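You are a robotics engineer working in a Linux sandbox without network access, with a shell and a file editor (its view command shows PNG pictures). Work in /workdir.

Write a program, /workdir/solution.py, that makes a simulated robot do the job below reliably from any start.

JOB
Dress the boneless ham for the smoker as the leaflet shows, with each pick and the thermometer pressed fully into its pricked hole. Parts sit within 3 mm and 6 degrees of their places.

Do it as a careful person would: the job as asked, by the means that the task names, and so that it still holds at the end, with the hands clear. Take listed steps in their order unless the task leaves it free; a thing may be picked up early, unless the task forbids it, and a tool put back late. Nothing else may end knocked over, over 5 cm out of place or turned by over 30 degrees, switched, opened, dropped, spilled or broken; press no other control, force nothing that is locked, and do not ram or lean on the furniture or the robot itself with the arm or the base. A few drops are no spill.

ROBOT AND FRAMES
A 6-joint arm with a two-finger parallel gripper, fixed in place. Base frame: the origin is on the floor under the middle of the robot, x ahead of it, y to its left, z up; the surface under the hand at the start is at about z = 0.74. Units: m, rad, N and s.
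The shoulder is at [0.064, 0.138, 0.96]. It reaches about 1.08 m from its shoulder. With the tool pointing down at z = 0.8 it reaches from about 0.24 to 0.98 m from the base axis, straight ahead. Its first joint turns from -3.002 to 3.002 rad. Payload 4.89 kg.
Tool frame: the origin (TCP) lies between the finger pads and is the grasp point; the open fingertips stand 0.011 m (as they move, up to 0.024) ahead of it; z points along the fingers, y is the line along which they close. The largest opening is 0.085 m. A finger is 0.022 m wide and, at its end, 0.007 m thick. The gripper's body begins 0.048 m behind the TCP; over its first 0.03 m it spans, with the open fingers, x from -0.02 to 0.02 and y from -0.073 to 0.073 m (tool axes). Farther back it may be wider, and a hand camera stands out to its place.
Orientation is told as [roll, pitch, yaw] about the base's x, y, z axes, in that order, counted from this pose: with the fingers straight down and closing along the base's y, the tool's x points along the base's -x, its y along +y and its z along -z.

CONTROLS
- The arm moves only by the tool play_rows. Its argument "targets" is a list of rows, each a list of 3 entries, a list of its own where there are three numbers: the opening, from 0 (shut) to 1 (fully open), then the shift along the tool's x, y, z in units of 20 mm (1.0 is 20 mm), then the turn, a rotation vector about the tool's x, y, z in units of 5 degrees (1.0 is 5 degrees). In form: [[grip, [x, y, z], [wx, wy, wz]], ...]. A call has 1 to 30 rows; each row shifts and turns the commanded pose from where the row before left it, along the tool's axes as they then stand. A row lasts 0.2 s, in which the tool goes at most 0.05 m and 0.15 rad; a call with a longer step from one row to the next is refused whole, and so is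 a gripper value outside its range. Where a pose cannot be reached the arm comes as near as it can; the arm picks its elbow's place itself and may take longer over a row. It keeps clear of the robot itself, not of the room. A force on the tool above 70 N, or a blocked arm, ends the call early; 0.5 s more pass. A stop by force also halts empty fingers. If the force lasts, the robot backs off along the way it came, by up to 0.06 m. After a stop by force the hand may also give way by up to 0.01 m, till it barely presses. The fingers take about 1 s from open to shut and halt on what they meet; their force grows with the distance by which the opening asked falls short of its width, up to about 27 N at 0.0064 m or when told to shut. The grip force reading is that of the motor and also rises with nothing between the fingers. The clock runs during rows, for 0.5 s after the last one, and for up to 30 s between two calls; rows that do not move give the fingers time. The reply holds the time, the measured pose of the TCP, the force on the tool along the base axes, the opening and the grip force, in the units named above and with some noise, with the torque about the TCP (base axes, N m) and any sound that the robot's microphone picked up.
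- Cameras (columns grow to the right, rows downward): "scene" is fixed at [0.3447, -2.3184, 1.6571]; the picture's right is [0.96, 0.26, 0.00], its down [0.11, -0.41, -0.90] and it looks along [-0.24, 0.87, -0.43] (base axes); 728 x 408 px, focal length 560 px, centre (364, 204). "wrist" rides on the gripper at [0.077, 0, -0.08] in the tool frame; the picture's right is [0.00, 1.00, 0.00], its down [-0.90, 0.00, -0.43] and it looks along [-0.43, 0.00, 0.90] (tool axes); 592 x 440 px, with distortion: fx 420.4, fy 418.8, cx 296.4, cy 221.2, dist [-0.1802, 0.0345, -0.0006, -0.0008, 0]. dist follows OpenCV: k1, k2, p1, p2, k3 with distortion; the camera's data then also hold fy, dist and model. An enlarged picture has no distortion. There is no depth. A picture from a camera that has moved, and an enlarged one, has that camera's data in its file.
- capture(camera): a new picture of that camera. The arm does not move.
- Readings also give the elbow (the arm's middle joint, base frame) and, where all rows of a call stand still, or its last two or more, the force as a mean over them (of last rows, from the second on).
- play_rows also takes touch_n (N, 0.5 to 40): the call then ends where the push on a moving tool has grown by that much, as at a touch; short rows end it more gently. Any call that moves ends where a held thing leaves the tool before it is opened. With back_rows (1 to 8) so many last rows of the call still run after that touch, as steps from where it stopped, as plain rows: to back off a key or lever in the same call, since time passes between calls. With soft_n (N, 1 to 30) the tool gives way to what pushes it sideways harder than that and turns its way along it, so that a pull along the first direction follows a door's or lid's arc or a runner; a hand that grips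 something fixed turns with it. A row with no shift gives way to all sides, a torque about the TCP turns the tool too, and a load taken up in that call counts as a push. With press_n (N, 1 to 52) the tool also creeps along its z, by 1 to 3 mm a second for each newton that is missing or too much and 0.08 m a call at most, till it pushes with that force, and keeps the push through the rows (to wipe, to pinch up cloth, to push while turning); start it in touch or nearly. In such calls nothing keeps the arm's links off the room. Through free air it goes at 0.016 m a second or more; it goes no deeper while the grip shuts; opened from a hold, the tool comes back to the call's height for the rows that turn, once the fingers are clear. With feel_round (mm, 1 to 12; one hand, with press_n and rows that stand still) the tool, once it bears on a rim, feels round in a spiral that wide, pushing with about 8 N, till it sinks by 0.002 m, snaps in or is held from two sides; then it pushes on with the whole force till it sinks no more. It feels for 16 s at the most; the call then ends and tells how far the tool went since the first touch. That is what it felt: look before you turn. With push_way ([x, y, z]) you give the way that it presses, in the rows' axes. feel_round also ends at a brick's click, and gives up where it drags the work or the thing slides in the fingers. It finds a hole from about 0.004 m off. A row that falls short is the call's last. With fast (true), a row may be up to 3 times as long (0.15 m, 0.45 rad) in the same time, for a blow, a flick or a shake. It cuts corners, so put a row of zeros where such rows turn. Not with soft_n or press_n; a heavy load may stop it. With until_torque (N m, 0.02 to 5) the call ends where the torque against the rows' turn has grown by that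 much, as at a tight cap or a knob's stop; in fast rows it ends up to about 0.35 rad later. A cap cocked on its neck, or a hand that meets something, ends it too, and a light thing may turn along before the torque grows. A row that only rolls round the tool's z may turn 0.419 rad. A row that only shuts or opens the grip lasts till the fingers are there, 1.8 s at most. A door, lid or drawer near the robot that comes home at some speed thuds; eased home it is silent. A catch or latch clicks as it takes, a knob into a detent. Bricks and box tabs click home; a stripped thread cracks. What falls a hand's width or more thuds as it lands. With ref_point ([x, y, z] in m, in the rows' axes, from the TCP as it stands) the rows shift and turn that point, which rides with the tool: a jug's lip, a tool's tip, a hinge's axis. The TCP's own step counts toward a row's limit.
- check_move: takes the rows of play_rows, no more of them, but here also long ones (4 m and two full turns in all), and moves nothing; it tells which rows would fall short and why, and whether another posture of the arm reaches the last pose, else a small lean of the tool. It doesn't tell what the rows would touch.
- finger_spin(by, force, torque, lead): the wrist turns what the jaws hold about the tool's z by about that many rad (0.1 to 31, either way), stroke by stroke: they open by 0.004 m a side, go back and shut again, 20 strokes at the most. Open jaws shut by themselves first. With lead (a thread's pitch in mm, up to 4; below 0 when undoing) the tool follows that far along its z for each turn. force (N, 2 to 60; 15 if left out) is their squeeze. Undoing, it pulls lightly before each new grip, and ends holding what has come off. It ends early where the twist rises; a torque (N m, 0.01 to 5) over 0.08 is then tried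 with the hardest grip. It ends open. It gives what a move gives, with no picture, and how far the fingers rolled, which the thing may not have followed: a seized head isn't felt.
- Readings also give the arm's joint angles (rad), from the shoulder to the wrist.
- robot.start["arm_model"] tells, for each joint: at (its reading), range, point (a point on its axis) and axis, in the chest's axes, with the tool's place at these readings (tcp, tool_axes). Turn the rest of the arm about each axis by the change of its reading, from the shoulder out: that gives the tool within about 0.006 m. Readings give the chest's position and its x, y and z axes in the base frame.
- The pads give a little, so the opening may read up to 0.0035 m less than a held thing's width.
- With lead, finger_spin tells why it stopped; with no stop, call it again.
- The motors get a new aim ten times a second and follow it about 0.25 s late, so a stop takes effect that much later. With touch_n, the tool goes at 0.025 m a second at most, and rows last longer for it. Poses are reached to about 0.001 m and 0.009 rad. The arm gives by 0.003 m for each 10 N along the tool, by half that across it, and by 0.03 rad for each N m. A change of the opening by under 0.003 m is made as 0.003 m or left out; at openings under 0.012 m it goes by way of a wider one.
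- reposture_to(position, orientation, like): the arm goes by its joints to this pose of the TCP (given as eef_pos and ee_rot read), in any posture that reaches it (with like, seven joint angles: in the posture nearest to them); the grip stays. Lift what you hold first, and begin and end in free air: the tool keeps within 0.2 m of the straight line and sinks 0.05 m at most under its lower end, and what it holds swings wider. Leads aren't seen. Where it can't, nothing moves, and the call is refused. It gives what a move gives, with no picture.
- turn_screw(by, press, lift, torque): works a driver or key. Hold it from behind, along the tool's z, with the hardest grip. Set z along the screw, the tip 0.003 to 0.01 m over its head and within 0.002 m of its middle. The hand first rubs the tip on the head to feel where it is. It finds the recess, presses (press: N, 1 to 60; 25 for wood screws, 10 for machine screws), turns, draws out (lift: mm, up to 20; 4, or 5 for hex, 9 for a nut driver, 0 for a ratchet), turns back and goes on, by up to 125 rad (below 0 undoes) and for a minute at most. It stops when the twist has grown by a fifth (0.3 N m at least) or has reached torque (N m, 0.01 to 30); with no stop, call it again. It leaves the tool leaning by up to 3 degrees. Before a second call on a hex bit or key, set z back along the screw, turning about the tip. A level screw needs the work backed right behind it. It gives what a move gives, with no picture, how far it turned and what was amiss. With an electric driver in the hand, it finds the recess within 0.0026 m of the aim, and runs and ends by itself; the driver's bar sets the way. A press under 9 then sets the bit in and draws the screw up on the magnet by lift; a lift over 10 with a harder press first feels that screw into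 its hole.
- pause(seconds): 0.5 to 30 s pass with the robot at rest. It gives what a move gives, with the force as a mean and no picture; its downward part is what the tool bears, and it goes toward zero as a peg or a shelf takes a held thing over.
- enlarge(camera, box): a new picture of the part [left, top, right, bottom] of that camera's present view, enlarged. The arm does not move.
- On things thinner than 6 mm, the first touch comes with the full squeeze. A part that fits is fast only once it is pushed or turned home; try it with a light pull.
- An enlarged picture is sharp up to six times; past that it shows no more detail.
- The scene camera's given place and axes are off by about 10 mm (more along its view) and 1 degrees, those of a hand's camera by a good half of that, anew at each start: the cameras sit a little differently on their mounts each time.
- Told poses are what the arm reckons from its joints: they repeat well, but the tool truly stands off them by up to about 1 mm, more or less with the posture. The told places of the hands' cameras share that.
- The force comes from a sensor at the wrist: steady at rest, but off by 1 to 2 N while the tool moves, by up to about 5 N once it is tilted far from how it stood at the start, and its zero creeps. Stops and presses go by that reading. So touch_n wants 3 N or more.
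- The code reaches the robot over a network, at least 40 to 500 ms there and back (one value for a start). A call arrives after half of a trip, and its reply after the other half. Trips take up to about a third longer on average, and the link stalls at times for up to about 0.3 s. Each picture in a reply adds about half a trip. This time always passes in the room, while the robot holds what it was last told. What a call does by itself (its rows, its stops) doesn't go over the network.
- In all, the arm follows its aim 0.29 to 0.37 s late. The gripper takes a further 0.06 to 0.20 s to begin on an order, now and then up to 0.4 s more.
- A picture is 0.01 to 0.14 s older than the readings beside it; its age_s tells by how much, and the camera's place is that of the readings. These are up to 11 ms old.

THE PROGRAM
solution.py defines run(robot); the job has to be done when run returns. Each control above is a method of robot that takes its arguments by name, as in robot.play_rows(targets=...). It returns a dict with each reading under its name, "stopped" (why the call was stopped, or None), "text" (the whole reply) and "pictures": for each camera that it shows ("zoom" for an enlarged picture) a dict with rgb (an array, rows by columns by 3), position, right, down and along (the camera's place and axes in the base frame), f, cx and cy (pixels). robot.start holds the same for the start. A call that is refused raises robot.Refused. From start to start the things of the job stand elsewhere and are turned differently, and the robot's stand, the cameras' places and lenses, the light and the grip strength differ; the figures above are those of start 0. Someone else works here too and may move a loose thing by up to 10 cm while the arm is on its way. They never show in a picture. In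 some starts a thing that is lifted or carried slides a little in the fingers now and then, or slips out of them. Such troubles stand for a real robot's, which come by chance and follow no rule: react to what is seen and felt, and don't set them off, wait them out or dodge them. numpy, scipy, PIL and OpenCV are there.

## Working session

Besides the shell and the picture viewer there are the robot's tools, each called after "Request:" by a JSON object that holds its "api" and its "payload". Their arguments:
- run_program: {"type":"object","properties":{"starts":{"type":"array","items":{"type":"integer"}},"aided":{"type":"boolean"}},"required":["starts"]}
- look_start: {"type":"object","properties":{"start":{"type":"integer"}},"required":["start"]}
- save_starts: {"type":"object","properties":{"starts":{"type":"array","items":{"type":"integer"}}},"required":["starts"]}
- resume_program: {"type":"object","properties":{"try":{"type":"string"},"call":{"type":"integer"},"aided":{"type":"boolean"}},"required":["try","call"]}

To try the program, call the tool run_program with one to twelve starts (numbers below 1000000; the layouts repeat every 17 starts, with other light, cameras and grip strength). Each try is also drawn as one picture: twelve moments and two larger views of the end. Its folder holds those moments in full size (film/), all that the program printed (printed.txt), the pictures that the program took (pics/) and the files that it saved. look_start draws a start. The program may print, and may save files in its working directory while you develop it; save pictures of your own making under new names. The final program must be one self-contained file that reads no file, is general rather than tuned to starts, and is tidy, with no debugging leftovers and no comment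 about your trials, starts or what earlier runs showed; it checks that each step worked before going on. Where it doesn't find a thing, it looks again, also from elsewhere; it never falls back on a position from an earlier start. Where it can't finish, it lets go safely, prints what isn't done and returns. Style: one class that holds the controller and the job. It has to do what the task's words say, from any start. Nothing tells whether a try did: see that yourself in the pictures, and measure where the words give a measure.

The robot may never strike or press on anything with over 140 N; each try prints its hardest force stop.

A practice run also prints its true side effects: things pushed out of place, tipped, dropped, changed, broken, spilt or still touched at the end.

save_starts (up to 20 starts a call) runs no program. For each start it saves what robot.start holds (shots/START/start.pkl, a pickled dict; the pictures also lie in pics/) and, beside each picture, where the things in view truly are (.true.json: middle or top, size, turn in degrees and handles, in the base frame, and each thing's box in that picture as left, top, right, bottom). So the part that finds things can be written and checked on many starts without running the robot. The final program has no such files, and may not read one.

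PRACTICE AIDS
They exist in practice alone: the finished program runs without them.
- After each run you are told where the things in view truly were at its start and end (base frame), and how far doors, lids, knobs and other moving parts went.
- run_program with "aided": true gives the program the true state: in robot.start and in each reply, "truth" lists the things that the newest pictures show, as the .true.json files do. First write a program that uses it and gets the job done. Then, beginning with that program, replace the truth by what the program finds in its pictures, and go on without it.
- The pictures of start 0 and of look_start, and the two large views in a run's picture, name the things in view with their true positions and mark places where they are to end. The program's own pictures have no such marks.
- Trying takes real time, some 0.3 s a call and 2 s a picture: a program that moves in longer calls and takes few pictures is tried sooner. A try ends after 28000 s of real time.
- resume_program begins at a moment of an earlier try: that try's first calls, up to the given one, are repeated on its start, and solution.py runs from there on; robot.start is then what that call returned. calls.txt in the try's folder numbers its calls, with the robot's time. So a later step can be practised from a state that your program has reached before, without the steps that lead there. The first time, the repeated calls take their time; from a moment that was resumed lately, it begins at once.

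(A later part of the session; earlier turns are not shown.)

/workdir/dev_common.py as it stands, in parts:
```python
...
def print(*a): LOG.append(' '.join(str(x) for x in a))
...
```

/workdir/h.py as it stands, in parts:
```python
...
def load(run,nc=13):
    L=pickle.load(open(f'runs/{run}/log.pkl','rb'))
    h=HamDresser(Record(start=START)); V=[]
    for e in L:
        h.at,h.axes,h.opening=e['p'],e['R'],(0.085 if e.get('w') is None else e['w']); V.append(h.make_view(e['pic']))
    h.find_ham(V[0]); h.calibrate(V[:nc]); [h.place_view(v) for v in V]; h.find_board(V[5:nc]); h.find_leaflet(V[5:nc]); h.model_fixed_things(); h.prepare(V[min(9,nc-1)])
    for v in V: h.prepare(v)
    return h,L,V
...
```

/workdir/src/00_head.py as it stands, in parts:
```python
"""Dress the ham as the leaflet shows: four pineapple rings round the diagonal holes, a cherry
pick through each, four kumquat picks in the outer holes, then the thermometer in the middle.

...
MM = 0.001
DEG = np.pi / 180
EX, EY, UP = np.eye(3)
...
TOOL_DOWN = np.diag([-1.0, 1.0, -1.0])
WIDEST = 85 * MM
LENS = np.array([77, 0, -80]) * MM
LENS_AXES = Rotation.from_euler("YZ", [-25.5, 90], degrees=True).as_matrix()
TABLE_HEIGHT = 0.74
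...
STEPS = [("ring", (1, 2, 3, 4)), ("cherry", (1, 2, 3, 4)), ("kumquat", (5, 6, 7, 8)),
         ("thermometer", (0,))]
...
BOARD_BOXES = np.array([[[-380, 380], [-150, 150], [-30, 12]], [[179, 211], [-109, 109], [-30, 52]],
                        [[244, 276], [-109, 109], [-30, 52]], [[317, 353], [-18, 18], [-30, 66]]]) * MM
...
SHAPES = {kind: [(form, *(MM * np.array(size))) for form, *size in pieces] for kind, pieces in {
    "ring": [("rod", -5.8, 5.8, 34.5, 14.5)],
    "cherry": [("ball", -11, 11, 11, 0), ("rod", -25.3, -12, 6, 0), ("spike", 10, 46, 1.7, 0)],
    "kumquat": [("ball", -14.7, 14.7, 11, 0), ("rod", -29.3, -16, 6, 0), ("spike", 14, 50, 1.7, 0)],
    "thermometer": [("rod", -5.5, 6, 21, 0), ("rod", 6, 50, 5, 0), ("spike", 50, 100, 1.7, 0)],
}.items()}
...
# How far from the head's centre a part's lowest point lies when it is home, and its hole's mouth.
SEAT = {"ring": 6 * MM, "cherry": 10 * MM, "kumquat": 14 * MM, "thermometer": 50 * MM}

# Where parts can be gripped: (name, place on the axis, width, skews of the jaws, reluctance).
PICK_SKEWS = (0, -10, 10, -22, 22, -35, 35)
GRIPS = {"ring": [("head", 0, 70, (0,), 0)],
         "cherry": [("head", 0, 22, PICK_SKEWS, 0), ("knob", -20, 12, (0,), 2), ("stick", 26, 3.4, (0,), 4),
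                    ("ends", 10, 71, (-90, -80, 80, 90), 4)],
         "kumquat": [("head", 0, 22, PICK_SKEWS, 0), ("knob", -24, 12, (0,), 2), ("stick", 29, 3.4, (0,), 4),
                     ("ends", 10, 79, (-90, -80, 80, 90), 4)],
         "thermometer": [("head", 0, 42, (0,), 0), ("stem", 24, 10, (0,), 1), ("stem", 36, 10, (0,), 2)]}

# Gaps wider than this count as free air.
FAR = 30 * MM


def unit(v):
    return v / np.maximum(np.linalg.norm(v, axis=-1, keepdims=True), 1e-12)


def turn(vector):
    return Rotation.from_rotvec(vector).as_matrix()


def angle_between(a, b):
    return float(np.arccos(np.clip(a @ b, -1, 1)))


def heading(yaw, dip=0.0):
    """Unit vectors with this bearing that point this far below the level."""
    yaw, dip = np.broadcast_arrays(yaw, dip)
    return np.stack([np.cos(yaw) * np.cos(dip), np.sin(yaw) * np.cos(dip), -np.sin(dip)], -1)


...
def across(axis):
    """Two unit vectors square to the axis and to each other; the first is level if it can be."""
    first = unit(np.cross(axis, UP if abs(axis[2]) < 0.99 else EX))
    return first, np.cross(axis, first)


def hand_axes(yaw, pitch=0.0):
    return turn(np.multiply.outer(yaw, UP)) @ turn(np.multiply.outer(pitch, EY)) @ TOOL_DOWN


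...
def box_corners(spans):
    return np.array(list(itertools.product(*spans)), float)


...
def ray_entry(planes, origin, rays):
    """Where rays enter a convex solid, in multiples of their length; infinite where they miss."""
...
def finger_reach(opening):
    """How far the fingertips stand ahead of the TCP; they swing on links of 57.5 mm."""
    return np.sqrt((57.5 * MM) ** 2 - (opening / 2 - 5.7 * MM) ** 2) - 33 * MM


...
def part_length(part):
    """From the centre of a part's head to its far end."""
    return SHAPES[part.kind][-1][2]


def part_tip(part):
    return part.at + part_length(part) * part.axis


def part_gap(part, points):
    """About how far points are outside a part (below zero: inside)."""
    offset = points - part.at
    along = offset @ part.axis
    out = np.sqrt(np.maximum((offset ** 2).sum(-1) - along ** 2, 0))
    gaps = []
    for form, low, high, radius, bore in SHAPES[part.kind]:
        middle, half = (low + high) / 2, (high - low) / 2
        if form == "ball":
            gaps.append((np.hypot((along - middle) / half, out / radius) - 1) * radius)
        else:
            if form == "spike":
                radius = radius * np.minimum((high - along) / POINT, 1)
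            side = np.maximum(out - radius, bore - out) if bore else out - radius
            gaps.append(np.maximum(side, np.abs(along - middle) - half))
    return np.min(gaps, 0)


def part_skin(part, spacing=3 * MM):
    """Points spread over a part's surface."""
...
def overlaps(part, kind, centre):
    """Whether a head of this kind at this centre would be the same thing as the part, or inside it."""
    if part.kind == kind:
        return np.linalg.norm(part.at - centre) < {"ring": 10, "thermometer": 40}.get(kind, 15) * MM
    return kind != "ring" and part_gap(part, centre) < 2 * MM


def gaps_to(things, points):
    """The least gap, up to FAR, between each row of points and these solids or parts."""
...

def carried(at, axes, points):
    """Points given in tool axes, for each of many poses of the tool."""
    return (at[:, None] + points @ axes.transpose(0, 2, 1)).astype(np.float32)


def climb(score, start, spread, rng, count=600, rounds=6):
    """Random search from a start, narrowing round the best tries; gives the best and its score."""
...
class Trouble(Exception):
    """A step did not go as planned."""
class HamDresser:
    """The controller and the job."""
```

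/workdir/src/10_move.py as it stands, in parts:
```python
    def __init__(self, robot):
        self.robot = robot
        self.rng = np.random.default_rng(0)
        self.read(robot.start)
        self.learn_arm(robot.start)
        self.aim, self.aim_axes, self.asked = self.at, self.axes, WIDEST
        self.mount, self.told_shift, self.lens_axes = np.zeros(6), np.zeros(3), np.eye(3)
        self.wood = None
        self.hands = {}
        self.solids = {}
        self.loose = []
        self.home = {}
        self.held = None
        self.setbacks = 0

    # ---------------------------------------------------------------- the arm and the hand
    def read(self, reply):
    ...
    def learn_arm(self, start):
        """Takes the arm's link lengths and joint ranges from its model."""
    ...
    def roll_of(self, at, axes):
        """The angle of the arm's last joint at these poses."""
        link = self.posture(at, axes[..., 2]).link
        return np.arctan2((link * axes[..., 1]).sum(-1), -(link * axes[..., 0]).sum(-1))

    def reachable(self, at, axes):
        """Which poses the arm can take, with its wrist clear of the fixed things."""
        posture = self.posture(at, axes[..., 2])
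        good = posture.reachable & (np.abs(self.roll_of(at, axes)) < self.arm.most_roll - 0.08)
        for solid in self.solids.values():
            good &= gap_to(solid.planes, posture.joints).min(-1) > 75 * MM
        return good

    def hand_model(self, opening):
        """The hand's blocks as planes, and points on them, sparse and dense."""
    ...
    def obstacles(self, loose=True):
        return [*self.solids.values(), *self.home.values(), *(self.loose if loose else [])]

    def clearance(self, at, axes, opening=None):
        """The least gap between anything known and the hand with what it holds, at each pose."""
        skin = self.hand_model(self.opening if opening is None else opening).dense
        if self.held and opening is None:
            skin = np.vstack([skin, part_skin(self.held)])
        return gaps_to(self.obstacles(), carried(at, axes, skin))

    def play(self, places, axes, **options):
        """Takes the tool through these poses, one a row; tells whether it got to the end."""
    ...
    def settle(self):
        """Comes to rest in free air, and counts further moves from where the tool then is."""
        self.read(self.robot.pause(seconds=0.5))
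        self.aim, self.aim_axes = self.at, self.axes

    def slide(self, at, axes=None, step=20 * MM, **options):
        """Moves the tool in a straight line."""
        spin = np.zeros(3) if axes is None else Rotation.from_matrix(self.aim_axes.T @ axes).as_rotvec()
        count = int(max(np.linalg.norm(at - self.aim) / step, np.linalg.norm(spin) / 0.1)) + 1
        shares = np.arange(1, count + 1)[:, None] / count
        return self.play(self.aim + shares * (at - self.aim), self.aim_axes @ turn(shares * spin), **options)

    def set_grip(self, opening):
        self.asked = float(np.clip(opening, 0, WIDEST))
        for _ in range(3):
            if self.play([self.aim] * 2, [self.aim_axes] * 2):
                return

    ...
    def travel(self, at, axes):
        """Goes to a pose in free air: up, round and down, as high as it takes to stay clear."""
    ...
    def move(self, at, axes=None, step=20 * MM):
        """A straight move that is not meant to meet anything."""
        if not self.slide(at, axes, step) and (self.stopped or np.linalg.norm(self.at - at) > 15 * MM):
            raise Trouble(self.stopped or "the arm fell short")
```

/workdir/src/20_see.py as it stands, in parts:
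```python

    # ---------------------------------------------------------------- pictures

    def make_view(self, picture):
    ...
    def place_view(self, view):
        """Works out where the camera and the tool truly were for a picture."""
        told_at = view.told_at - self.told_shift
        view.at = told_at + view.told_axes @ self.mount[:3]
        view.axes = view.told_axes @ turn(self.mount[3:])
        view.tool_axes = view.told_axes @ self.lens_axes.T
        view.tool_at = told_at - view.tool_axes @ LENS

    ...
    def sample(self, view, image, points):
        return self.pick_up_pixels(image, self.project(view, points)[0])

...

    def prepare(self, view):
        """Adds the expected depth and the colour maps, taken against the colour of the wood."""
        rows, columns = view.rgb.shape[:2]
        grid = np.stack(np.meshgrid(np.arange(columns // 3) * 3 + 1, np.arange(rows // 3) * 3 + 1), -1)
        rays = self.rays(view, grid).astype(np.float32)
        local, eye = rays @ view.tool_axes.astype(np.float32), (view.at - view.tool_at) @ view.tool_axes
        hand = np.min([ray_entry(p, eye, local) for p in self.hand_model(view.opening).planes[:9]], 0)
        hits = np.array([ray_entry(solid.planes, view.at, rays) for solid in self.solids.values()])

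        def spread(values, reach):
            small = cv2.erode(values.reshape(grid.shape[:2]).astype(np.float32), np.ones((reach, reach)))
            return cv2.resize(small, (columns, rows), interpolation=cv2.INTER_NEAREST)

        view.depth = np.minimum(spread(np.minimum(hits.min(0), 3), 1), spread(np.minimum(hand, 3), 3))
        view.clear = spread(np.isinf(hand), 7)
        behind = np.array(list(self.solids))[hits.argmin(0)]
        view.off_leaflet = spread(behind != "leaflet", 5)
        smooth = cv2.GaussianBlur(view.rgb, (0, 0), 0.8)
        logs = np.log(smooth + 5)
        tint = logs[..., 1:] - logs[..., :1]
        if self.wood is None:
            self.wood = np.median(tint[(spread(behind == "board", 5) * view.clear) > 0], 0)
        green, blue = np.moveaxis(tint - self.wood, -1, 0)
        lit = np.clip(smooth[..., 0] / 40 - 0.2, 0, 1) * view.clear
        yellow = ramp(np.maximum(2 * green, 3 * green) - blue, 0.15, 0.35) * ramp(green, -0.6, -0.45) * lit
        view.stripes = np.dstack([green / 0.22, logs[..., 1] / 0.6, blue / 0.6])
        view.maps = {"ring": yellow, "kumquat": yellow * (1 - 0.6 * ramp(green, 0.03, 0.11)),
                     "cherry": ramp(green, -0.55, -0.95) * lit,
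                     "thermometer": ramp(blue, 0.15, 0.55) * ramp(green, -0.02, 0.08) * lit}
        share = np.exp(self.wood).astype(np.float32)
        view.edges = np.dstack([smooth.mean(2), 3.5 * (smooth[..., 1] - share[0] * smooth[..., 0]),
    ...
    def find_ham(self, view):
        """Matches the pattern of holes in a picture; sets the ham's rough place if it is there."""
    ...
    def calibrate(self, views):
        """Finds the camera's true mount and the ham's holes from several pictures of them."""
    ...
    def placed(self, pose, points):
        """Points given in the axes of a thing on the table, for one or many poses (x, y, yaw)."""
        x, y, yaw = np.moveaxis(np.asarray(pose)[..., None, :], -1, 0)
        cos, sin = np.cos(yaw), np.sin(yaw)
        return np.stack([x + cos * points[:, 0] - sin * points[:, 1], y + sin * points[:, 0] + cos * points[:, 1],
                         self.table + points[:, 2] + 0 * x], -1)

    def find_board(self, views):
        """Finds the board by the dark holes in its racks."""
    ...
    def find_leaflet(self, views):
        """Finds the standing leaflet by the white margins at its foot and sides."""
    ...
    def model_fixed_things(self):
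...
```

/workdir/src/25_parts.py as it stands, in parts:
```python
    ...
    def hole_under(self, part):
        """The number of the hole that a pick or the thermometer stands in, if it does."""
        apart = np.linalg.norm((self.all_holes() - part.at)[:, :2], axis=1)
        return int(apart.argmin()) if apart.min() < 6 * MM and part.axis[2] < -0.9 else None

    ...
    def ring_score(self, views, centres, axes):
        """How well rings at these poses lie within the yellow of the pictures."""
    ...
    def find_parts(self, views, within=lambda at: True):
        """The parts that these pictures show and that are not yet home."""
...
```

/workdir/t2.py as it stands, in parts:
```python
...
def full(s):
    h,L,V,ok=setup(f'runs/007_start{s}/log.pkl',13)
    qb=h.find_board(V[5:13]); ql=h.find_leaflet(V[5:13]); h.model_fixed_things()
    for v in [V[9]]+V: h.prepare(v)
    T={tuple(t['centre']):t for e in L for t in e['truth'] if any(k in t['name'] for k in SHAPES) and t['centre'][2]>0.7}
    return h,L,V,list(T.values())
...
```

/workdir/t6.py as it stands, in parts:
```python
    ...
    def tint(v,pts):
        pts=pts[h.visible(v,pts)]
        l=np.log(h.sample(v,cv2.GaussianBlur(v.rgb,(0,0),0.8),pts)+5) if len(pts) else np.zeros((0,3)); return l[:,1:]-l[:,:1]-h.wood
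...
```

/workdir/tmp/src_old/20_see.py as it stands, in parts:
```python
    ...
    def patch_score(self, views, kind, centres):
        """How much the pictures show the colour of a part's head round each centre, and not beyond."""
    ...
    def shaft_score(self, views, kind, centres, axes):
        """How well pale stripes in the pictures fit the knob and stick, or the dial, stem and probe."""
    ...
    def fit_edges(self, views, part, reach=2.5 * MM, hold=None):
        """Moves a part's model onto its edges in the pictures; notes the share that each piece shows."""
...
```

```bash
cd /workdir; cat > src/30_look.py <<'EOF'

    # ---------------------------------------------------------------- looking round

    def picture(self):
        self.settle()
        view = self.make_view(self.robot.capture(camera="wrist")["pictures"]["wrist"])
        if self.wood is not None:
            self.aim, self.aim_axes = view.tool_at, view.tool_axes
            self.prepare(view)
        return view

    def look(self, target, offset, roll=None):
        """A picture of a point from this offset, or from the nearest side that the arm can get to."""
        roll = np.clip(self.roll_of(self.aim, self.aim_axes), -2, 2) if roll is None else roll
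        spins = turn(np.arange(0, 360, 10)[:, None] * DEG * UP)
        outward = (target + offset - self.arm.pivot) * [1, 1, 0]
        easier = unit(outward) * np.sign(0.55 - np.linalg.norm(outward)) + 0.3 * UP
        for pull in np.arange(0, 0.4, 0.025):
            eye = target + offset + pull * easier
            along = unit(target - eye)
            axes = np.array([*across(along), along]).T @ spins @ LENS_AXES.T
            at = eye - axes @ LENS
            cost = 3 * np.arccos(-axes[:, 2, 2]) ** 2 + np.abs(self.roll_of(at, axes) - roll)
            for best in np.argsort(cost):
                pose = at[best:best + 1], axes[best:best + 1]
                if self.reachable(*pose)[0] and self.clearance(*pose)[0] > 25 * MM:
                    self.travel(at[best], axes[best])
                    return self.picture()
        raise Trouble("there is no place to look from")

    def search_ham(self):
        """Looks down from above the start, and then farther and farther round it, till the ham shows."""
        start = np.r_[self.at[:2], TABLE_HEIGHT]
        spots = [start + far * heading(yaw) for far, count in ((0, 1), (0.22, 6), (0.44, 10))
                 for yaw in np.arange(count) * 2 * np.pi / count]
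        for spot in spots:
            if 0.35 < np.linalg.norm((spot - self.arm.pivot)[:2]) < 0.9:
                view = self.look(spot, 0.53 * UP)
                if self.find_ham(view):
                    return view
        raise Trouble("the ham is not to be seen")

    def on_board(self, x, y, z=0.0):
        return self.placed(self.board, np.array([[x, y, z]]))[0]

    def find_work_place(self):
        """Finds the ham, calibrates the camera on it, and finds the board, the leaflet and the parts."""
        views = [self.search_ham()]
        self.table = TABLE_HEIGHT
        self.board = np.r_[self.ham.at[:2], self.ham.yaw]
        self.leaflet = np.r_[self.on_board(0, 0.17)[:2], self.ham.yaw]
        self.model_fixed_things()
        axes = turn(UP * self.ham.yaw)
        for attempt in range(3):
            for offset, roll in [((0, 0.03, 0.24), 0), ((0.07, -0.03, 0.23), -1.5), ((-0.07, -0.03, 0.23), 1.5),
                                 ((0, -0.16, 0.2), 0)]:
                views.append(self.look(self.ham.at, axes @ offset + 0.03 * attempt * UP, roll))
            wide = self.survey_views(attempt)
            views += wide
            if self.calibrate(views):
                for view in views:
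                    self.place_view(view)
                if self.find_board(wide) > 0.3:
                    break
        else:
            raise Trouble("the ham's holes and the racks can't be made out")
        self.find_leaflet(wide)
        self.model_fixed_things()
        self.find_wood(wide)
        self.loose = self.find_parts([self.prepare(view) for view in views[1:]])

    def survey_views(self, variant):
        """Pictures that cover the board and the table round it; each variant has them from other places."""
        shift, lean = (0.07 * heading(self.board[2] + k * variant) * min(variant, 1) for k in (2.4, 4.0))
        views = []
        for x, y, from_x, from_y in [(-0.3, -0.07, 0, -0.03), (-0.3, 0.07, -0.03, 0.03), (0.1, 0.07, 0.05, 0.02),
                                     (0.2275, 0.06, 0, 0.04), (0.42, 0.05, 0.02, 0), (0.42, -0.1, 0.03, -0.02),
                                     (0.2275, -0.09, 0, -0.04), (0.05, -0.12, 0.05, -0.06)]:
            offset = turn(UP * self.board[2]) @ [from_x, from_y, 0.42]
            views.append(self.look(self.on_board(x, y) + shift, offset + lean, roll=0))
        return views

    def survey(self):
        self.surveys += 1
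        self.loose = self.find_parts(self.survey_views(self.surveys))

    def close_views(self, part, count):
        """Pictures of a part from sides that lie well apart and that nothing fixed hides it from."""
        skin = part_skin(part, 6 * MM)
        ways = heading(*box_corners([self.board[2] + np.arange(0, 360, 30) * DEG, np.array([-80, -68, -56]) * DEG]).T)
        middle = (part.at + part_tip(part)) / 2
        worth = []
        for eye in middle + 0.24 * ways:
            rays = (skin - eye).astype(np.float32)
            hidden = np.min([ray_entry(solid.planes, eye, rays) for solid in self.solids.values()], 0) < 0.985
            far = np.linalg.norm((eye - self.arm.pivot)[:2])
            worth.append(1 - hidden.mean() - 2 * max(abs(far - 0.55) - 0.17, 0))
        worth = np.array(worth) + 0.03 * self.rng.random(len(ways))
        views = []
        for _ in range(count):
            views.append(self.look(middle, 0.24 * ways[worth.argmax()]))
            worth -= 0.7 * np.maximum(1 - np.linalg.norm(ways - unit(views[-1].at - middle), axis=1) / 0.75, 0)
        return views

    def examine(self, part):
        """Looks closely at a loose part and its neighbours; gives the part as it now lies, if it is there."""
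        views = self.close_views(part, 3)
        found = self.find_parts(views, lambda at: np.linalg.norm(at - part.at) < 0.14)

        def unchecked(other):
            return (other is not part and not any(overlaps(new, other.kind, other.at) for new in found)
                    and np.linalg.norm(other.at - part.at) > 0.06)

        self.loose = found + [other for other in self.loose if unchecked(other)]
        same = [new for new in found if new.kind == part.kind]
        if not same:
            raise Trouble(f"the {part.kind} is no longer there")
        part = min(same, key=lambda new: np.linalg.norm(new.at - part.at))
        return part, views

    def measure_held(self, slack):
        """Finds from a picture how the held part now sits between the jaws."""
        view = self.picture()
        kind, (ahead, jaws, way) = self.held.kind, view.tool_axes.T
        part = moved(self.held, view.tool_at, view.tool_axes)

        def poses(x):
            return (part.at + x[:, :1] * ahead + x[:, 1:2] * way,
                    turn(x[:, 2:3] * jaws + x[:, 3:] * np.cross(jaws, part.axis)) @ part.axis)

        def score(x):
            centres, axes = poses(x)
            fit = self.ring_score([view], centres, axes) if kind == "ring" else self.shaft_score([view], kind, centres, axes)
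            if kind in PICKS:
                fit = fit + self.patch_score([view], kind, centres)
            return fit - 0.01 * ((x / spread) ** 2).sum(1)

        spread = np.array([slack, slack, slack / 0.025, slack / 0.05]) * (0.3 if kind == "thermometer" else 1) ** np.array([0, 0, 1, 1])
        at, axis = poses(climb(score, np.zeros(4), spread, self.rng, 400)[0][None])
        fits = [self.fit_edges([view], guess, 1.6 * MM, 2 * MM, jaws) for guess in (part, Record(kind=kind, at=at[0], axis=axis[0]))]
        best = max(fits, key=lambda fit: fit.quality)
        self.held = moved(best, -view.tool_at @ view.tool_axes, view.tool_axes.T)
        return best.quality
EOF
cat > src/40_plan.py <<'EOF'

    # ---------------------------------------------------------------- planning

    def grip_choices(self, part):
        """All the ways to set the jaws on a part, with what each is good for and its cost in free air."""
        first, second = across(part.axis)
        steep = abs(part.axis[2]) > 0.8
        rolls = np.arange(0, 360, 15) if steep else np.add.outer((0, 180), (0, -15, 15, -30, 30)).ravel()
        tilts = (0, -12, 12) if part.kind == "ring" else (0, -15, 15, -30, 30, -40, 40, -50, 50)
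        columns = []
        for name, station, width, skews, reluctance in GRIPS[part.kind]:
            roll, skew, tilt, shift, depth, spare = box_corners(
                [rolls * DEG, np.array(skews) * DEG, np.array(tilts) * DEG, np.array([0, -4, 4, -7, 7]) * MM,
                 np.array([3, 6, 9]) * MM, np.array([14, 8, 4]) * MM]).T
            jaws = (np.cos(skew)[:, None] * (np.cos(roll)[:, None] * first + np.sin(roll)[:, None] * second)
                    + np.sin(skew)[:, None] * part.axis)
            back = unit(UP - jaws * jaws[:, 2:])
            way = -np.cos(tilt)[:, None] * back + np.sin(tilt)[:, None] * np.cross(back, jaws)
            axes = np.stack([np.cross(jaws, way), jaws, way], -1)
            at = (part.at + station * MM * part.axis + shift[:, None] * axes[..., 0]
                  + (depth - finger_reach(width * MM))[:, None] * way)
            ahead, _, along = (part.axis @ axes).T
            lean = np.arctan2(ahead, along)
            square = (name == "head") & (np.abs(skew) < 11 * DEG)
            direct = square & ((lean > 15 * DEG) & (lean < 48 * DEG) | (part.kind == "ring"))
            pivot = square & (lean > 15 * DEG) & (lean < 117 * DEG) & (part.kind in PICKS)
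            use = np.select([direct, pivot], [PLACE, PIVOT], LAY_DOWN)
            cost = (reluctance + np.choose(use, [0, 1, 4]) + 3 * np.abs(skew) + 0.6 * np.abs(tilt)
                    + 2 * np.abs(jaws[:, 2]) + np.abs(shift) / (6 * MM) + np.abs(depth - 7 * MM) / (6 * MM)
                    + ((14 * MM - spare) / (8 * MM)) ** 2 + direct * (part.kind != "ring") * 2 * np.abs(lean - 30 * DEG)
                    + 0.15 * np.abs(self.roll_of(at, axes)) + 0.25 * self.setbacks * self.rng.random(len(at)))
            keep = np.abs(jaws[:, 2]) < 0.55
            columns.append([x[keep] for x in (cost, at, axes, back, use, np.full(len(at), width * MM),
                                              np.minimum(width * MM + spare, WIDEST))])
        return Record(**dict(zip(("cost", "at", "axes", "back", "use", "width", "opening"),
                                 map(np.concatenate, zip(*columns)))))

    def plan_grip(self, part, most=np.inf):
        """The cheapest grip on a part that the hand has room for, or None."""
        choices = self.grip_choices(part)
        fixed, others = self.obstacles(loose=False), [other for other in self.loose if other is not part]
        tips = np.stack([np.stack([x + 0 * choices.width, side * (choices.opening / 2 + out),
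                                   finger_reach(choices.opening)], -1)
                         for x in (-11 * MM, 11 * MM) for side in (1, -1) for out in (0, 6.8 * MM)], 1)
        possible = np.flatnonzero((choices.cost < most) & (gaps_to(fixed, carried(choices.at, choices.axes, tips)) > MM))
        possible = possible[self.reachable(choices.at[possible], choices.axes[possible])]
        possible = possible[np.argsort(choices.cost[possible])]
        best = None
        for first in range(0, len(possible), 200):
            batch = possible[first:first + 200]
            if choices.cost[batch[0]] >= most:
                break
            bound = choices.cost[batch].copy()
            for opening in np.unique(choices.opening[batch]):
                rows = choices.opening[batch] == opening
                skin = carried(choices.at[batch[rows]], choices.axes[batch[rows]], self.hand_model(opening).sparse)
                bound[rows] += crowding(gaps_to(fixed, skin), gaps_to(others, skin), gaps_to([part], skin))
            for number in np.argsort(bound):
                if bound[number] >= most:
                    break
                grip = Record(**{name: values[batch[number]] for name, values in vars(choices).items()})
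                self.weigh_grip(grip, part, fixed, others)
                if grip.cost < most:
                    best, most = grip, grip.cost
        return best

    def weigh_grip(self, grip, part, fixed, others):
        """Adds to a grip's cost for what its way in and out comes close to, and notes a part in the way."""
        rises = np.array([0, 5, 12, 22, 35, 50, 65])[:, None] * MM * grip.back
        axes = np.tile(grip.axes, (len(rises), 1, 1))
        open_hand = carried(grip.at + rises, axes, self.hand_model(grip.opening).dense).reshape(1, -1, 3)
        shut_hand = carried(grip.at[None], axes[:1], self.hand_model(grip.width).dense)
        hand = np.hstack([open_hand, shut_hand])
        lifted = gaps_to(fixed, (part_skin(part) + rises[:, None]).astype(np.float32))
        gaps = [gaps_to([other], hand)[0] for other in others] + [FAR]
        grip.blocker = others[int(np.argmin(gaps))] if min(gaps) < -BRUSH else None
        grip.cost += (crowding(gaps_to(fixed, hand)[0], min(gaps), gaps_to([part], open_hand)[0])
                      + max(min(lifted[0], 0) - lifted.min(), 0) / (1.5 * MM))
        if not self.reachable(grip.at + rises[-1], grip.axes):
            grip.cost = np.inf

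    def plan_pivot(self):
        """Poses that rest the held pick's knob on an edge and swing the hand round the fruit."""
        held, dip = self.held, 25 * DEG
        start = np.arctan2(held.axis[0], held.axis[2])
        knob = KNOB_REST[held.kind]
        edges = [(self.on_board(*BOARD_BOXES[3, :2].mean(1) + 18 * MM * heading(yaw)[:2], BOARD_BOXES[3, 2, 1]), yaw)
                 for yaw in np.arange(4) * np.pi / 2]
        edges += [(self.on_board(BOARD_BOXES[rack, 0, side], y, BOARD_BOXES[rack, 2, 1]), np.pi * (1 - side))
                  for rack, side in ((1, 0), (2, 1)) for y in (-0.07, 0, 0.07)]
        plans = []
        for (edge, yaw), end in itertools.product(edges, np.array([30, 38, 46]) * DEG):
            yaw, leans = yaw + self.board[2], np.linspace(start, end, 14)
            centre = edge + knob * heading(yaw, dip) + 6 * MM * heading(yaw, dip - np.pi / 2)
            ahead, way = heading(yaw, dip + leans - np.pi / 2), heading(yaw, dip + leans)
            axes = np.stack([ahead, np.cross(way, ahead), way], -1)
            at = centre - axes @ held.at
            if self.reachable(at, axes).all():
                resting = part_skin(Record(kind=held.kind, at=centre, axis=heading(yaw, dip)))
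                hand = carried(at[::-3], axes[::-3], self.hand_model(self.opening).dense)
                gap = gaps_to(self.obstacles(loose=False), hand).min()
                room = min(gaps_to(self.loose, hand).min(), gaps_to(self.loose, resting[None])[0])
                if gap > 1.5 * MM and room > 3 * MM:
                    cost = (end / (8 * DEG) + max(4 - gap / MM, 0) + max(15 - room / MM, 0) / 5
                            + 0.3 * abs(self.roll_of(at[0], axes[0])) + 2 * np.linalg.norm(at[0] - self.at))
                    plans.append((cost, Record(at=at, axes=axes, swing=start - end)))
        return min(plans, key=lambda plan: plan[0])[1] if plans else None

    def plan_placing(self, centre):
        """The hand's axes in which it can best hold its part upright with the head at this centre."""
        held = self.held
        axes = turn(np.arange(0, 360, 7.5)[:, None] * DEG * UP) @ shortest_turn(TOOL_DOWN @ held.axis, -UP) @ TOOL_DOWN
        at = centre - axes @ held.at
        gap = np.minimum(self.clearance(at, axes, self.opening), self.clearance(at, axes, self.release_opening()))
        cost = (np.maximum(8 - gap / MM, 0) + 0.3 * np.abs(self.roll_of(at, axes) - self.roll_of(self.aim, self.aim_axes))
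                + 2 * np.maximum(np.abs(self.roll_of(at, axes)) - 2.4, 0))
        good = self.reachable(at, axes) & self.reachable(at + 0.06 * UP, axes) & (gap > MM)
        if not good.any():
            raise Trouble(f"the hand has no room to set the {held.kind} in")
        return axes[np.where(good, cost, np.inf).argmin()]

    def release_opening(self):
        return min(self.opening + 11 * MM, WIDEST)

    def plan_lay_down(self):
        """A pose from which to let go of the held part so that it comes to lie in the open."""
        held = self.held
        spots = self.placed(self.board, box_corners([(-0.33, -0.29, -0.25, -0.21), (-0.09, -0.045, 0, 0.045, 0.09), (0.012,)]))
        spots = np.vstack([spots, self.placed(self.board, box_corners([(-0.46, 0.46), (-0.12, -0.04, 0.04), (0,)]))])
        yaw, pitch = box_corners([np.arange(0, 360, 20) * DEG, np.arange(-60, 61, 10) * DEG]).T
        axes = hand_axes(yaw, pitch)
        lowest = [(points @ axes[:, 2].T).min(0) for points in
                  (part_skin(held), self.hand_model(self.opening).dense - MM * UP)]
        height = MM - np.minimum(lowest[0], lowest[1] - 1.5 * MM)
        middle = held.at + held.axis * part_length(held) / 4
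        fall = height + axes[:, 2] @ held.at - SHAPES[held.kind][0][3] * (held.kind != "ring")
        slope = np.abs(axes[:, 2] @ held.axis)
        unease = fall / (5 * MM) + 3 * (1 - slope if held.kind == "ring" else slope) + np.abs(pitch)
        room = np.min([np.full(len(spots), 0.1)] + [part_gap(other, spots) for other in self.loose], 0)
        cost = unease + 40 * (0.1 - room[:, None]) + 3 * np.linalg.norm(spots - self.on_board(-0.26, 0), axis=1)[:, None]
        at = spots[:, None] + height[:, None] * UP - (axes @ middle) * [1, 1, 0]
        axes = np.broadcast_to(axes, (*cost.shape, 3, 3))
        cost = cost + 0.3 * np.abs(self.roll_of(at, axes)) + 0.3 * self.rng.random(cost.shape)
        cost[~(self.reachable(at, axes) & self.reachable(at + 0.06 * UP, axes))] = np.inf
        clear = []
        for flat in np.argsort(cost, axis=None)[:1500]:
            pose = at.reshape(-1, 3)[flat], axes.reshape(-1, 3, 3)[flat]
            hand = carried(pose[0][None], pose[1][None], self.hand_model(self.release_opening()).dense)
            lying = moved(held, *pose)
            walls = [solid for name, solid in self.solids.items() if name not in ("table", "board")] + self.loose
            if (cost.flat[flat] < np.inf and gaps_to(self.obstacles(), hand)[0] > MM and gaps_to(walls, hand)[0] > 8 * MM
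                    and gaps_to(walls, part_skin(lying)[None])[0] > 15 * MM):
                regrip = self.plan_grip(lying, most=5)
                clear.append(pose)
                if regrip and regrip.use != LAY_DOWN:
                    return pose
                if len(clear) > 30:
                    break
        if not clear:
            raise Trouble(f"there is no room to lay the {held.kind} down")
        return clear[0]
EOF
cat > src/50_job.py <<'EOF'

    # ---------------------------------------------------------------- handling the parts

    def feel(self, at, axes=None, force=6.0, step=5 * MM):
        """A slow straight move that ends at a touch; tells whether it met nothing."""
        return self.slide(at, axes, step, touch_n=force)

    def holding(self):
        return self.opening > self.asked + 0.8 * MM and self.squeeze > 1.5

    def close_jaws(self, width):
        """Closes step by step, till the jaws hold the soft part without crushing it."""
        for short in np.array([0, 3.3, 6.6]) * MM:
            self.set_grip(width - short)
            if self.holding() and self.squeeze > 3.5:
                return

    def take(self, part, grip, views):
        """Picks a part up, after a last look that it still lies as it did."""
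        self.set_grip(grip.opening)
        self.travel(grip.at + HOVER * grip.back, grip.axes)
        view = self.picture()
        alone, together = self.fit_edges([view], part, 2 * MM, 2 * MM), self.fit_edges([*views, view], part, 1.5 * MM)
        if alone.quality < 0.45 * part.quality or np.linalg.norm(np.cross(alone.at - part.at, view.axes[:, 2])) > 2.5 * MM:
            raise Trouble(f"the {part.kind} has moved")
        at = grip.at + (together.at - part.at) * [1, 1, 0]
        self.move(at + 30 * MM * grip.back, grip.axes)
        if not self.feel(at) and np.linalg.norm(self.at - at) > 2.5 * MM:
            self.move(grip.at + HOVER * grip.back)
            raise Trouble(f"the fingers met something on the way to the {part.kind}")
        self.close_jaws(grip.width)
        if not self.holding() or abs(self.opening - grip.width) > 6 * MM:
            self.set_grip(grip.opening)
            self.move(grip.at + HOVER * grip.back)
            raise Trouble(f"the jaws missed the {part.kind}")
        self.loose = [other for other in self.loose if other is not part]
        self.held = moved(part, -grip.at @ grip.axes, grip.axes.T)
        self.slide(self.aim + 12 * MM * grip.back, step=3 * MM)
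        self.move(grip.at + HOVER * grip.back, step=10 * MM)
        self.check_held()

    def check_held(self):
        if not self.holding():
            kind, self.held = self.held.kind, None
            raise Trouble(f"the {kind} slipped out of the fingers")

    def let_go(self):
        part = moved(self.held, self.at, self.axes)
        self.set_grip(self.release_opening())
        self.held = None
        self.slide(self.aim + 12 * MM * UP, step=4 * MM)
        self.move(self.aim + 55 * MM * UP)
        return part

    def lay_down(self):
        at, axes = self.plan_lay_down()
        self.travel(at + 40 * MM * UP, axes)
        self.check_held()
        self.feel(at, axes, force=4.0)
        self.loose.append(self.let_go())

    def pivot(self):
        """Turns the held pick in the jaws, till it points nearly along the fingers."""
        plan = self.plan_pivot()
        if plan is None:
            raise Trouble("there is no free edge to turn the pick on")
        self.travel(plan.at[0] + 40 * MM * UP, plan.axes[0])
        self.check_held()
        self.move(plan.at[0] + 12 * MM * UP)
        whole = self.feel(plan.at[0], force=10.0) and self.play(plan.at[1:], plan.axes[1:], touch_n=12.0)
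        self.move(self.aim + 45 * MM * UP, step=10 * MM)
        self.check_held()
        self.held.axis = turn(-plan.swing * EY) @ self.held.axis
        if not whole:
            self.measure_held(8 * MM)
            raise Trouble("the hand met something while it turned the pick")

    def bring_over(self, centre, height):
        """Holds the part upright this high over a centre, measures it there, and gives the pose for the centre."""
        for slack in np.array([3, 2, 2]) * MM:
            axes = self.plan_placing(centre)
            self.travel(centre + height * UP - axes @ self.held.at, axes)
            self.check_held()
            before = self.held
            if self.measure_held(slack) < 0.3:
                raise Trouble(f"the {before.kind} can't be made out in the hand")
            if np.linalg.norm(part_tip(self.held) - part_tip(before)) < 6 * MM:
                break
        axes = shortest_turn(axes @ self.held.axis, -UP) @ axes
        return centre - axes @ self.held.at, axes

    def go_exactly(self, at, axes):
        self.move(at, axes, step=8 * MM)
        self.settle()
        self.move(at)

    def set_ring(self, hole):
        at, axes = self.bring_over(self.holes[hole] + SEAT["ring"] * UP, 35 * MM)
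        self.go_exactly(at + 4 * MM * UP, axes)
        self.feel(at, force=4.0, step=MM)
        return self.let_go()

    def stick_in(self, hole):
        """Sets the held pick or thermometer part way into its hole, and lets it sink."""
        depth = 18 * MM if self.held.kind in PICKS else 35 * MM
        at, axes = self.bring_over(self.holes[hole] + (part_length(self.held) - depth) * UP, depth + 20 * MM)
        sight = unit((axes @ (part_tip(self.held) - LENS)) * [1, 1, 0])
        for along, aside in np.array([(0, 0), (2.5, 0), (-2.5, 0), (0, 2.5), (0, -2.5), (4.5, 0), (-4.5, 0)]) * MM:
            aim = at + along * sight + aside * np.cross(UP, sight)
            self.go_exactly(aim + (depth + 4 * MM) * UP, axes)
            if self.feel(aim + (depth - 6 * MM) * UP, force=3.5, step=MM):
                self.feel(aim, force=5.0, step=2 * MM)
            if self.at[2] < aim[2] + depth - 9 * MM:
                return self.let_go()
            self.move(aim + (depth + 4 * MM) * UP)
            self.check_held()
        self.move(self.aim + 30 * MM * UP)
        raise Trouble(f"the {self.held.kind} did not find its hole")

    def press_home(self, part, hole):
        """Presses a standing pick or thermometer down with the closed fingertips, till it sits."""
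        seated = Record(kind=part.kind, at=self.holes[hole] + SEAT[part.kind] * UP, axis=-UP)
        top = seated.at + (finger_reach(0) + CROWN[part.kind]) * UP
        axes = hand_axes(np.arange(0, 360, 10) * DEG)
        at = np.tile(top, (len(axes), 1))
        self.loose = [other for other in self.loose if other is not part]
        cost = (np.maximum(10 - self.clearance(at, axes, 0.0) / MM, 0)
                + np.abs(self.roll_of(at, axes) - self.roll_of(self.aim, self.aim_axes)))
        axes = axes[np.where(self.reachable(at, axes), cost, np.inf).argmin()]
        self.loose.append(part)
        proud = max(part.at[2] - seated.at[2], 0)
        self.set_grip(0)
        self.travel(top + (proud + 25 * MM) * UP, axes)
        self.go_exactly(top + (proud + 5 * MM) * UP, axes)
        for force in (17.0, 10.0):
            self.feel(top - 14 * MM * UP, force=force, step=1.2 * MM)
            if self.snapped:
                break
        pressed, sunk = self.force[2] > 8 or self.snapped, self.at[2] - top[2]
        self.move(top + (proud + 45 * MM) * UP, step=10 * MM)
        if not pressed or sunk > 3 * MM:
            raise Trouble(f"the {part.kind} did not go home")
        self.loose.pop()
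        self.home[part.kind, hole] = seated

    # ---------------------------------------------------------------- the job

    def hole_reached(self, part, holes):
        """The hole that a ring lies neatly round, or that a pick or the thermometer stands in."""
        for hole in holes:
            off = part.at - self.holes[hole] - SEAT[part.kind] * UP
            if part.kind == "ring":
                if np.linalg.norm(off[:2]) < 1.8 * MM and abs(off[2]) < 4 * MM and part.axis[2] < -0.995:
                    return hole
            elif self.hole_under(part) == hole and off[2] > -6 * MM:
                return hole
        return None

    def choose_part(self, kind):
        """The loose part of this kind that is easiest to pick up, or one that is in its way."""
        parts = [part for part in self.loose if part.kind == kind]
        if not parts:
            raise Trouble(f"no loose {kind} is to be seen")
        grips = [self.plan_grip(part) for part in parts]
        part, grip = min(zip(parts, grips), key=lambda pair: pair[1].cost if pair[1] else np.inf)
        return grip.blocker if grip and grip.blocker else part

    def advance(self, kind, holes):
        """Brings one part of this kind to one of these holes, or at least nearer to that."""
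        part, views = self.examine(self.choose_part(kind))
        if part.kind != kind or self.hole_reached(part, holes) is None:
            grip = self.plan_grip(part)
            if grip is None:
                raise Trouble(f"the hand has no room to grip the {part.kind}")
            self.take(part, grip, views)
            if part.kind != kind or grip.use == LAY_DOWN:
                return self.lay_down()
            if grip.use == PIVOT:
                self.pivot()
            part = self.set_ring(holes[0]) if kind == "ring" else self.stick_in(holes[0])
            self.loose.append(part)
            part, _ = self.examine(part)
        hole = self.hole_reached(part, holes)
        if hole is None:
            raise Trouble(f"the {kind} did not stay at its hole")
        if kind == "ring":
            self.loose = [other for other in self.loose if other is not part]
            self.home[kind, hole] = part
        else:
            self.press_home(part, hole)

    def recover(self):
        """Frees the hand and looks the work place over anew."""
        self.settle()
        self.slide(self.aim + 40 * MM * UP, step=10 * MM)
        if self.held and self.holding():
            return self.lay_down()
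        self.held = None
        self.set_grip(WIDEST)
        self.survey()

    def missing(self, kind, holes):
        return [hole for hole in holes if (kind, hole) not in self.home]

    def do_step(self, kind, holes):
        trouble = None
        for _ in range(8 + 5 * len(holes)):
            try:
                if trouble:
                    self.recover()
                    trouble = None
                self.advance(kind, self.missing(kind, holes))
                if not self.missing(kind, holes):
                    return
            except Trouble as new:
                trouble, self.setbacks = new, min(self.setbacks + 1, 4)
                print(f"Trying again: {new}.")
        raise Trouble(f"the {kind} step took too many tries")

    def withdraw(self):
        """Lays down what is still held and takes the hand clear of the work."""
        try:
            if self.held:
                self.lay_down()
            self.move(np.r_[self.aim[:2], max(self.aim[2], TABLE_HEIGHT + 0.27)])
        except (Trouble, self.robot.Refused) as trouble:
            print(f"The hand could not withdraw: {trouble}.")
        self.set_grip(WIDEST)

    def dress(self):
        try:
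            self.find_work_place()
            for kind, holes in STEPS:
                self.setbacks = 0
                self.do_step(kind, holes)
            print("The ham is dressed.")
        except (Trouble, self.robot.Refused) as trouble:
            left = ", ".join(f"{len(self.missing(*step))} x {step[0]}" for step in STEPS if self.missing(*step))
            print(f"Not done ({trouble}). Still to be placed: {left}.")
        self.withdraw()


def run(robot):
    HamDresser(robot).dress()
EOF
python - <<'EOF'
s=open('/workdir/src/00_head.py').read()
s=s.replace('''# Gaps wider than this count as free air.
FAR = 30 * MM
''','''# What a grip is good for: to set the part in, to turn it in the jaws first, or only to move it.
PLACE, PIVOT, LAY_DOWN = range(3)

# The gap that counts as free air, the overlap that only brushes a loose part, and the way in to a grip.
FAR, BRUSH, HOVER = 30 * MM, 1.5 * MM, 65 * MM
''')
s=s.replace('''"thermometer": 50 * MM}
''','''"thermometer": 50 * MM}
CROWN = {"cherry": 26 * MM, "kumquat": 30 * MM, "thermometer": 6 * MM}
KNOB_REST = {"cherry": 20 * MM, "kumquat": 24 * MM}
PICKS = ("cherry", "kumquat")
''')
s=s.replace('"ring": [("head", 0, 70,','"ring": [("head", 0, 69.5,')
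s=s.replace('''def heading(''','''def shortest_turn(a, b):
    return turn(unit(np.cross(a, b)) * angle_between(a, b))


def heading(''')
s=s.replace('''def part_gap(''','''def moved(part, at, axes):
    return Record(kind=part.kind, at=at + axes @ part.at, axis=axes @ part.axis)


def part_gap(''')
s=s.replace('''def carried(''','''def crowding(fixed, loose, own):
    """The cost of the hand's gaps to fixed things, to other parts and to the part that it is after."""
    cost = np.maximum(4 - fixed / MM, 0) ** 2 / 5 + np.clip(4 - loose / MM, 0, 6) * 0.6 + 8 * (loose < -BRUSH)
    return np.where((fixed > MM) & (own > MM), cost, np.inf)


def carried(''')
s=s.replace("points @ axes.transpose(0, 2, 1)","points @ axes.transpose(0, 2, 1)")
open('/workdir/src/00_head.py','w').write(s)
s=open('/workdir/src/10_move.py').read()
s=s.replace("        self.setbacks = 0\n","        self.setbacks = self.surveys = 0\n")
open('/workdir/src/10_move.py','w').write(s)
s=open('/workdir/src/20_see.py').read()
s=s.replace('''        view.off_leaflet = spread(behind != "leaflet", 5)
''','''        view.off_leaflet = spread(behind != "leaflet", 5)
''')
s=s.replace('''        if self.wood is None:
            self.wood = np.median(tint[(spread(behind == "board", 5) * view.clear) > 0], 0)
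''','')
s=s.replace('''    def prepare(self, view):''','''    def find_wood(self, views):
        """Takes the tint of the board, against which all colours are judged."""
        spots = self.placed(self.board, box_corners([np.r_[-0.37:-0.15:0.01, 0.29:0.37:0.01], np.r_[-0.14:0.14:0.01], (0.012,)]))
        colours = np.vstack([self.sample(view, view.rgb, spots) for view in views])
        logs = np.log(colours[colours[:, 0] > 0.7 * np.median(colours[colours[:, 0] > 0, 0])] + 5)
        self.wood = np.median(logs[:, 1:] - logs[:, :1], 0)

    def prepare(self, view):''')
open('/workdir/src/20_see.py','w').write(s)
s=open('/workdir/h.py').read()
s=s.replace("h.prepare(V[min(9,nc-1)])","h.find_wood(V[5:nc])")
open('/workdir/h.py','w').write(s)
EOF
cat > t10.py <<'EOF'
from h import *
for s in map(int,sys.argv[1:]):
    h,L,V=load(f'007_start{s}'); 
    h.learn_arm(pickle.load(open(f'shots/{s}/start.pkl','rb'))); h.model_fixed_things()
    h.loose=pickle.load(open(f'tmp/parts{s}.pkl','rb')); out=[]
    for p in list(h.loose):
        t=time.time(); g=h.plan_grip(p); dt=time.time()-t
        if g is None: out.append(f'{p.kind[:2]}:NONE({dt:.0f}s)'); continue
        o=f'{p.kind[:2]}:{g.cost:.1f}{"DPL"[g.use]}w{g.width*1000:.0f}'+('B' if g.blocker else '')+(f'({dt:.0f}s)' if dt>1 else '')
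        h.held=moved(p,-g.at@g.axes,g.axes.T); h.opening=g.width; h.aim,h.aim_axes=g.at,g.axes; h.at=g.at
        keep=h.loose; h.loose=[q for q in keep if q is not p and (q.kind!='ring' or p.kind=='ring')]
        t=time.time()
        if g.use==PIVOT:
            pv=h.plan_pivot(); o+='pv-' if pv is None else f'pv{(np.arctan2(h.held.axis[0],h.held.axis[2])-pv.swing)/DEG:.0f}'
        if g.use==LAY_DOWN:
            try: h.plan_lay_down(); o+=f'ld{time.time()-t:.0f}s'
            except Trouble: o+='ld-'
        h.loose=keep; h.held=None
        out.append(o)
        if p.kind=='ring': h.loose=[q for q in h.loose if q is not p]
    print(s,*out)
EOF
export OMP_NUM_THREADS=1; (python t10.py 1 2 4 5 8 > tmp/o1 2>&1 & python t10.py 9 10 11 13 14 > tmp/o2 2>&1; wait); cat tmp/o1 tmp/o2
```

```text
1 ri:1.0Dw70(1s) ri:1.3Dw70(2s) ri:0.9Dw70(1s) ri:1.3Dw70(1s) ch:3.7Pw22pv30 ch:2.1Pw22pv30 ch:1.4Dw22(1s) ch:1.4Pw22pv30 ku:1.5Pw22pv30 ku:1.5Pw22pv30 ku:2.6Pw22pv30 ku:5.6Pw22pv38 th:4.2Lw42ld0s
2 ri:1.0Dw70(3s) ri:1.3Dw70(2s) ri:0.9Dw70(1s) ri:1.3Dw70(2s) ch:1.2Pw22pv30 ch:1.6Pw22pv30 ch:1.6Pw22pv30 ch:7.7Lw22ld0s ku:1.3Pw22pv30 ku:1.3Pw22pv30 ku:2.9Pw22pv30 ku:1.5Pw22pv30 th:0.8Dw42
4 ri:0.9Dw70(2s) ri:0.9Dw70 ri:0.9Dw70(1s) ri:1.2Dw70(3s) ch:1.4Dw22(2s) ch:1.5Pw22pv30 ch:2.8Pw22pv38 ch:3.6Pw22pv30 ku:2.0Pw22pv30 ku:1.5Pw22pv30 ku:3.0Pw22pv30 ku:15.7Lw79(1s)ld0s th:0.9Dw42
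5 ri:1.0Dw70(3s) ri:0.9Dw70(2s) ri:0.6Dw70 ri:0.9Dw70(1s) ch:1.6Pw22pv30 ch:6.4Pw22(1s)pv30 ch:1.8Pw22pv30 ch:1.4Dw22(1s) ku:1.4Pw22pv30 ku:7.4Lw22ld1s ku:1.4Pw22pv30 ku:1.5Pw22pv30 th:2.8Dw42
8 ri:0.9Dw70(2s) ri:1.1Dw70(2s) ri:0.9Dw70(2s) ri:1.3Dw70(3s) ch:1.3Pw22pv30 ch:3.9Pw22pv30 ch:13.6Lw3ld0s ch:1.3Pw22pv30 ku:1.2Pw22pv30 ku:3.9Pw22pv30 ku:14.5Lw79(1s)ld0s ku:1.3Pw22pv30 th:1.1Dw42
9 ri:1.0Dw70 ri:0.5Dw70 ri:0.7Dw70(1s) ri:1.0Dw70(2s) ch:2.6Pw22pv- ch:6.5Pw22(1s)pv- ch:2.0Pw22pv30 ch:2.7Pw22pv30 ku:3.4Pw22pv30 ku:1.5Pw22pv30 ku:4.0Pw22pv38 ku:8.1Lw12ld0s th:4.2Lw42ld0s
10 ri:0.9Dw70 ri:1.3Dw70(2s) ri:0.8Dw70 ri:0.7Dw70 ch:4.0Pw22pv30 ch:1.9Pw22pv30 ch:7.4Pw22pv30 ch:14.8Lw71(2s)ld1s ku:2.7Pw22pv30 ku:1.2Pw22pv30 ku:1.5Pw22pv30 th:1.2Dw42
11 ri:1.0Dw70(2s) ri:1.1Dw70(3s) ri:0.9Dw70(1s) ri:0.7Dw70(1s) ch:2.9Pw22pv30 ch:1.3Pw22pv30 ch:1.3Pw22pv30 ch:7.8Lw22ld1s ku:1.3Pw22pv30 ku:1.5Pw22pv30 ku:2.8Pw22(1s)pv30 ku:2.5Pw22pv30 th:2.6Dw42
13 ri:0.5Dw70 ri:0.8Dw70 ri:0.7Dw70 ri:0.5Dw70 ch:2.9Pw22pv30 ch:5.3Pw22pv46 ch:1.5Pw22pv30 ch:2.6Pw22(1s)pv30 ku:3.5Pw22pv38 ku:2.4Pw22pv30 ku:8.7Lw22ld1s ku:2.0Pw22pv30 th:3.5Dw42
14 ri:1.9Dw70(6s) ri:1.1Dw70(3s) ri:2.4Dw70(7s) ri:1.2Dw70(2s) ch:2.0Pw22pv30 ch:1.5Pw22pv30 ch:NONE(0s) ch:2.3Dw22 ku:1.5Pw22pv30 ku:3.1Pw22pv30 ku:1.2Pw22pv30 ku:2.5Pw22pv30 th:4.7Lw42ld0s
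```

```bash
cd /workdir; ls runs/008_start11 runs/008_start11/pics | head -30; df -h /workdir | tail -1; du -sh runs; head -c 600 runs/008_start11/calls.txt; cat runs/008_start11/pics/003_wrist.json | head -c 900
```

```text
runs/008_start11:
calls.txt
film
film.png
log.pkl
pics
printed.txt
solution.py

runs/008_start11/pics:
000_scene.json
000_scene.png
000_wrist.json
000_wrist.png
005_wrist.json
005_wrist.png
009_wrist.json
009_wrist.png
016_wrist.json
016_wrist.png
022_wrist.json
022_wrist.png
028_wrist.json
028_wrist.png
033_wrist.json
033_wrist.png
038_wrist.json
038_wrist.png
043_wrist.json
043_wrist.png
/dev/vda        252G  2.1G   80G   3% /
686M	runs
1 3.6 s play_rows
2 4.5 s play_rows
3 5.7 s pause
4 5.8 s capture
5 7.6 s play_rows
6 8.5 s play_rows
7 9.6 s pause
8 9.7 s capture
9 10.7 s play_rows
10 14.2 s play_rows
11 15.2 s play_rows
12 16.3 s pause
13 16.4 s capture
14 17.4 s play_rows
15 23.5 s play_rows
16 24.5 s play_rows
17 25.6 s pause
18 25.7 s capture
19 26.7 s play_rows
20 30.2 s play_rows
21 31.1 s play_rows
22 32.2 s pause
23 32.3 s capture
24 34.9 s play_rows
25 35.8 s play_rows
26 36.9 s pause
27 37.0 s capture
28 40.9 s play_rows
29 41.8 s play_rows
30 42.9 s pause
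31 43.0 s capture
32 45.0 s play_rows
33 46.9 s play_rowscat: runs/008_start11/pics/003_wrist.json: No such file or directory
```

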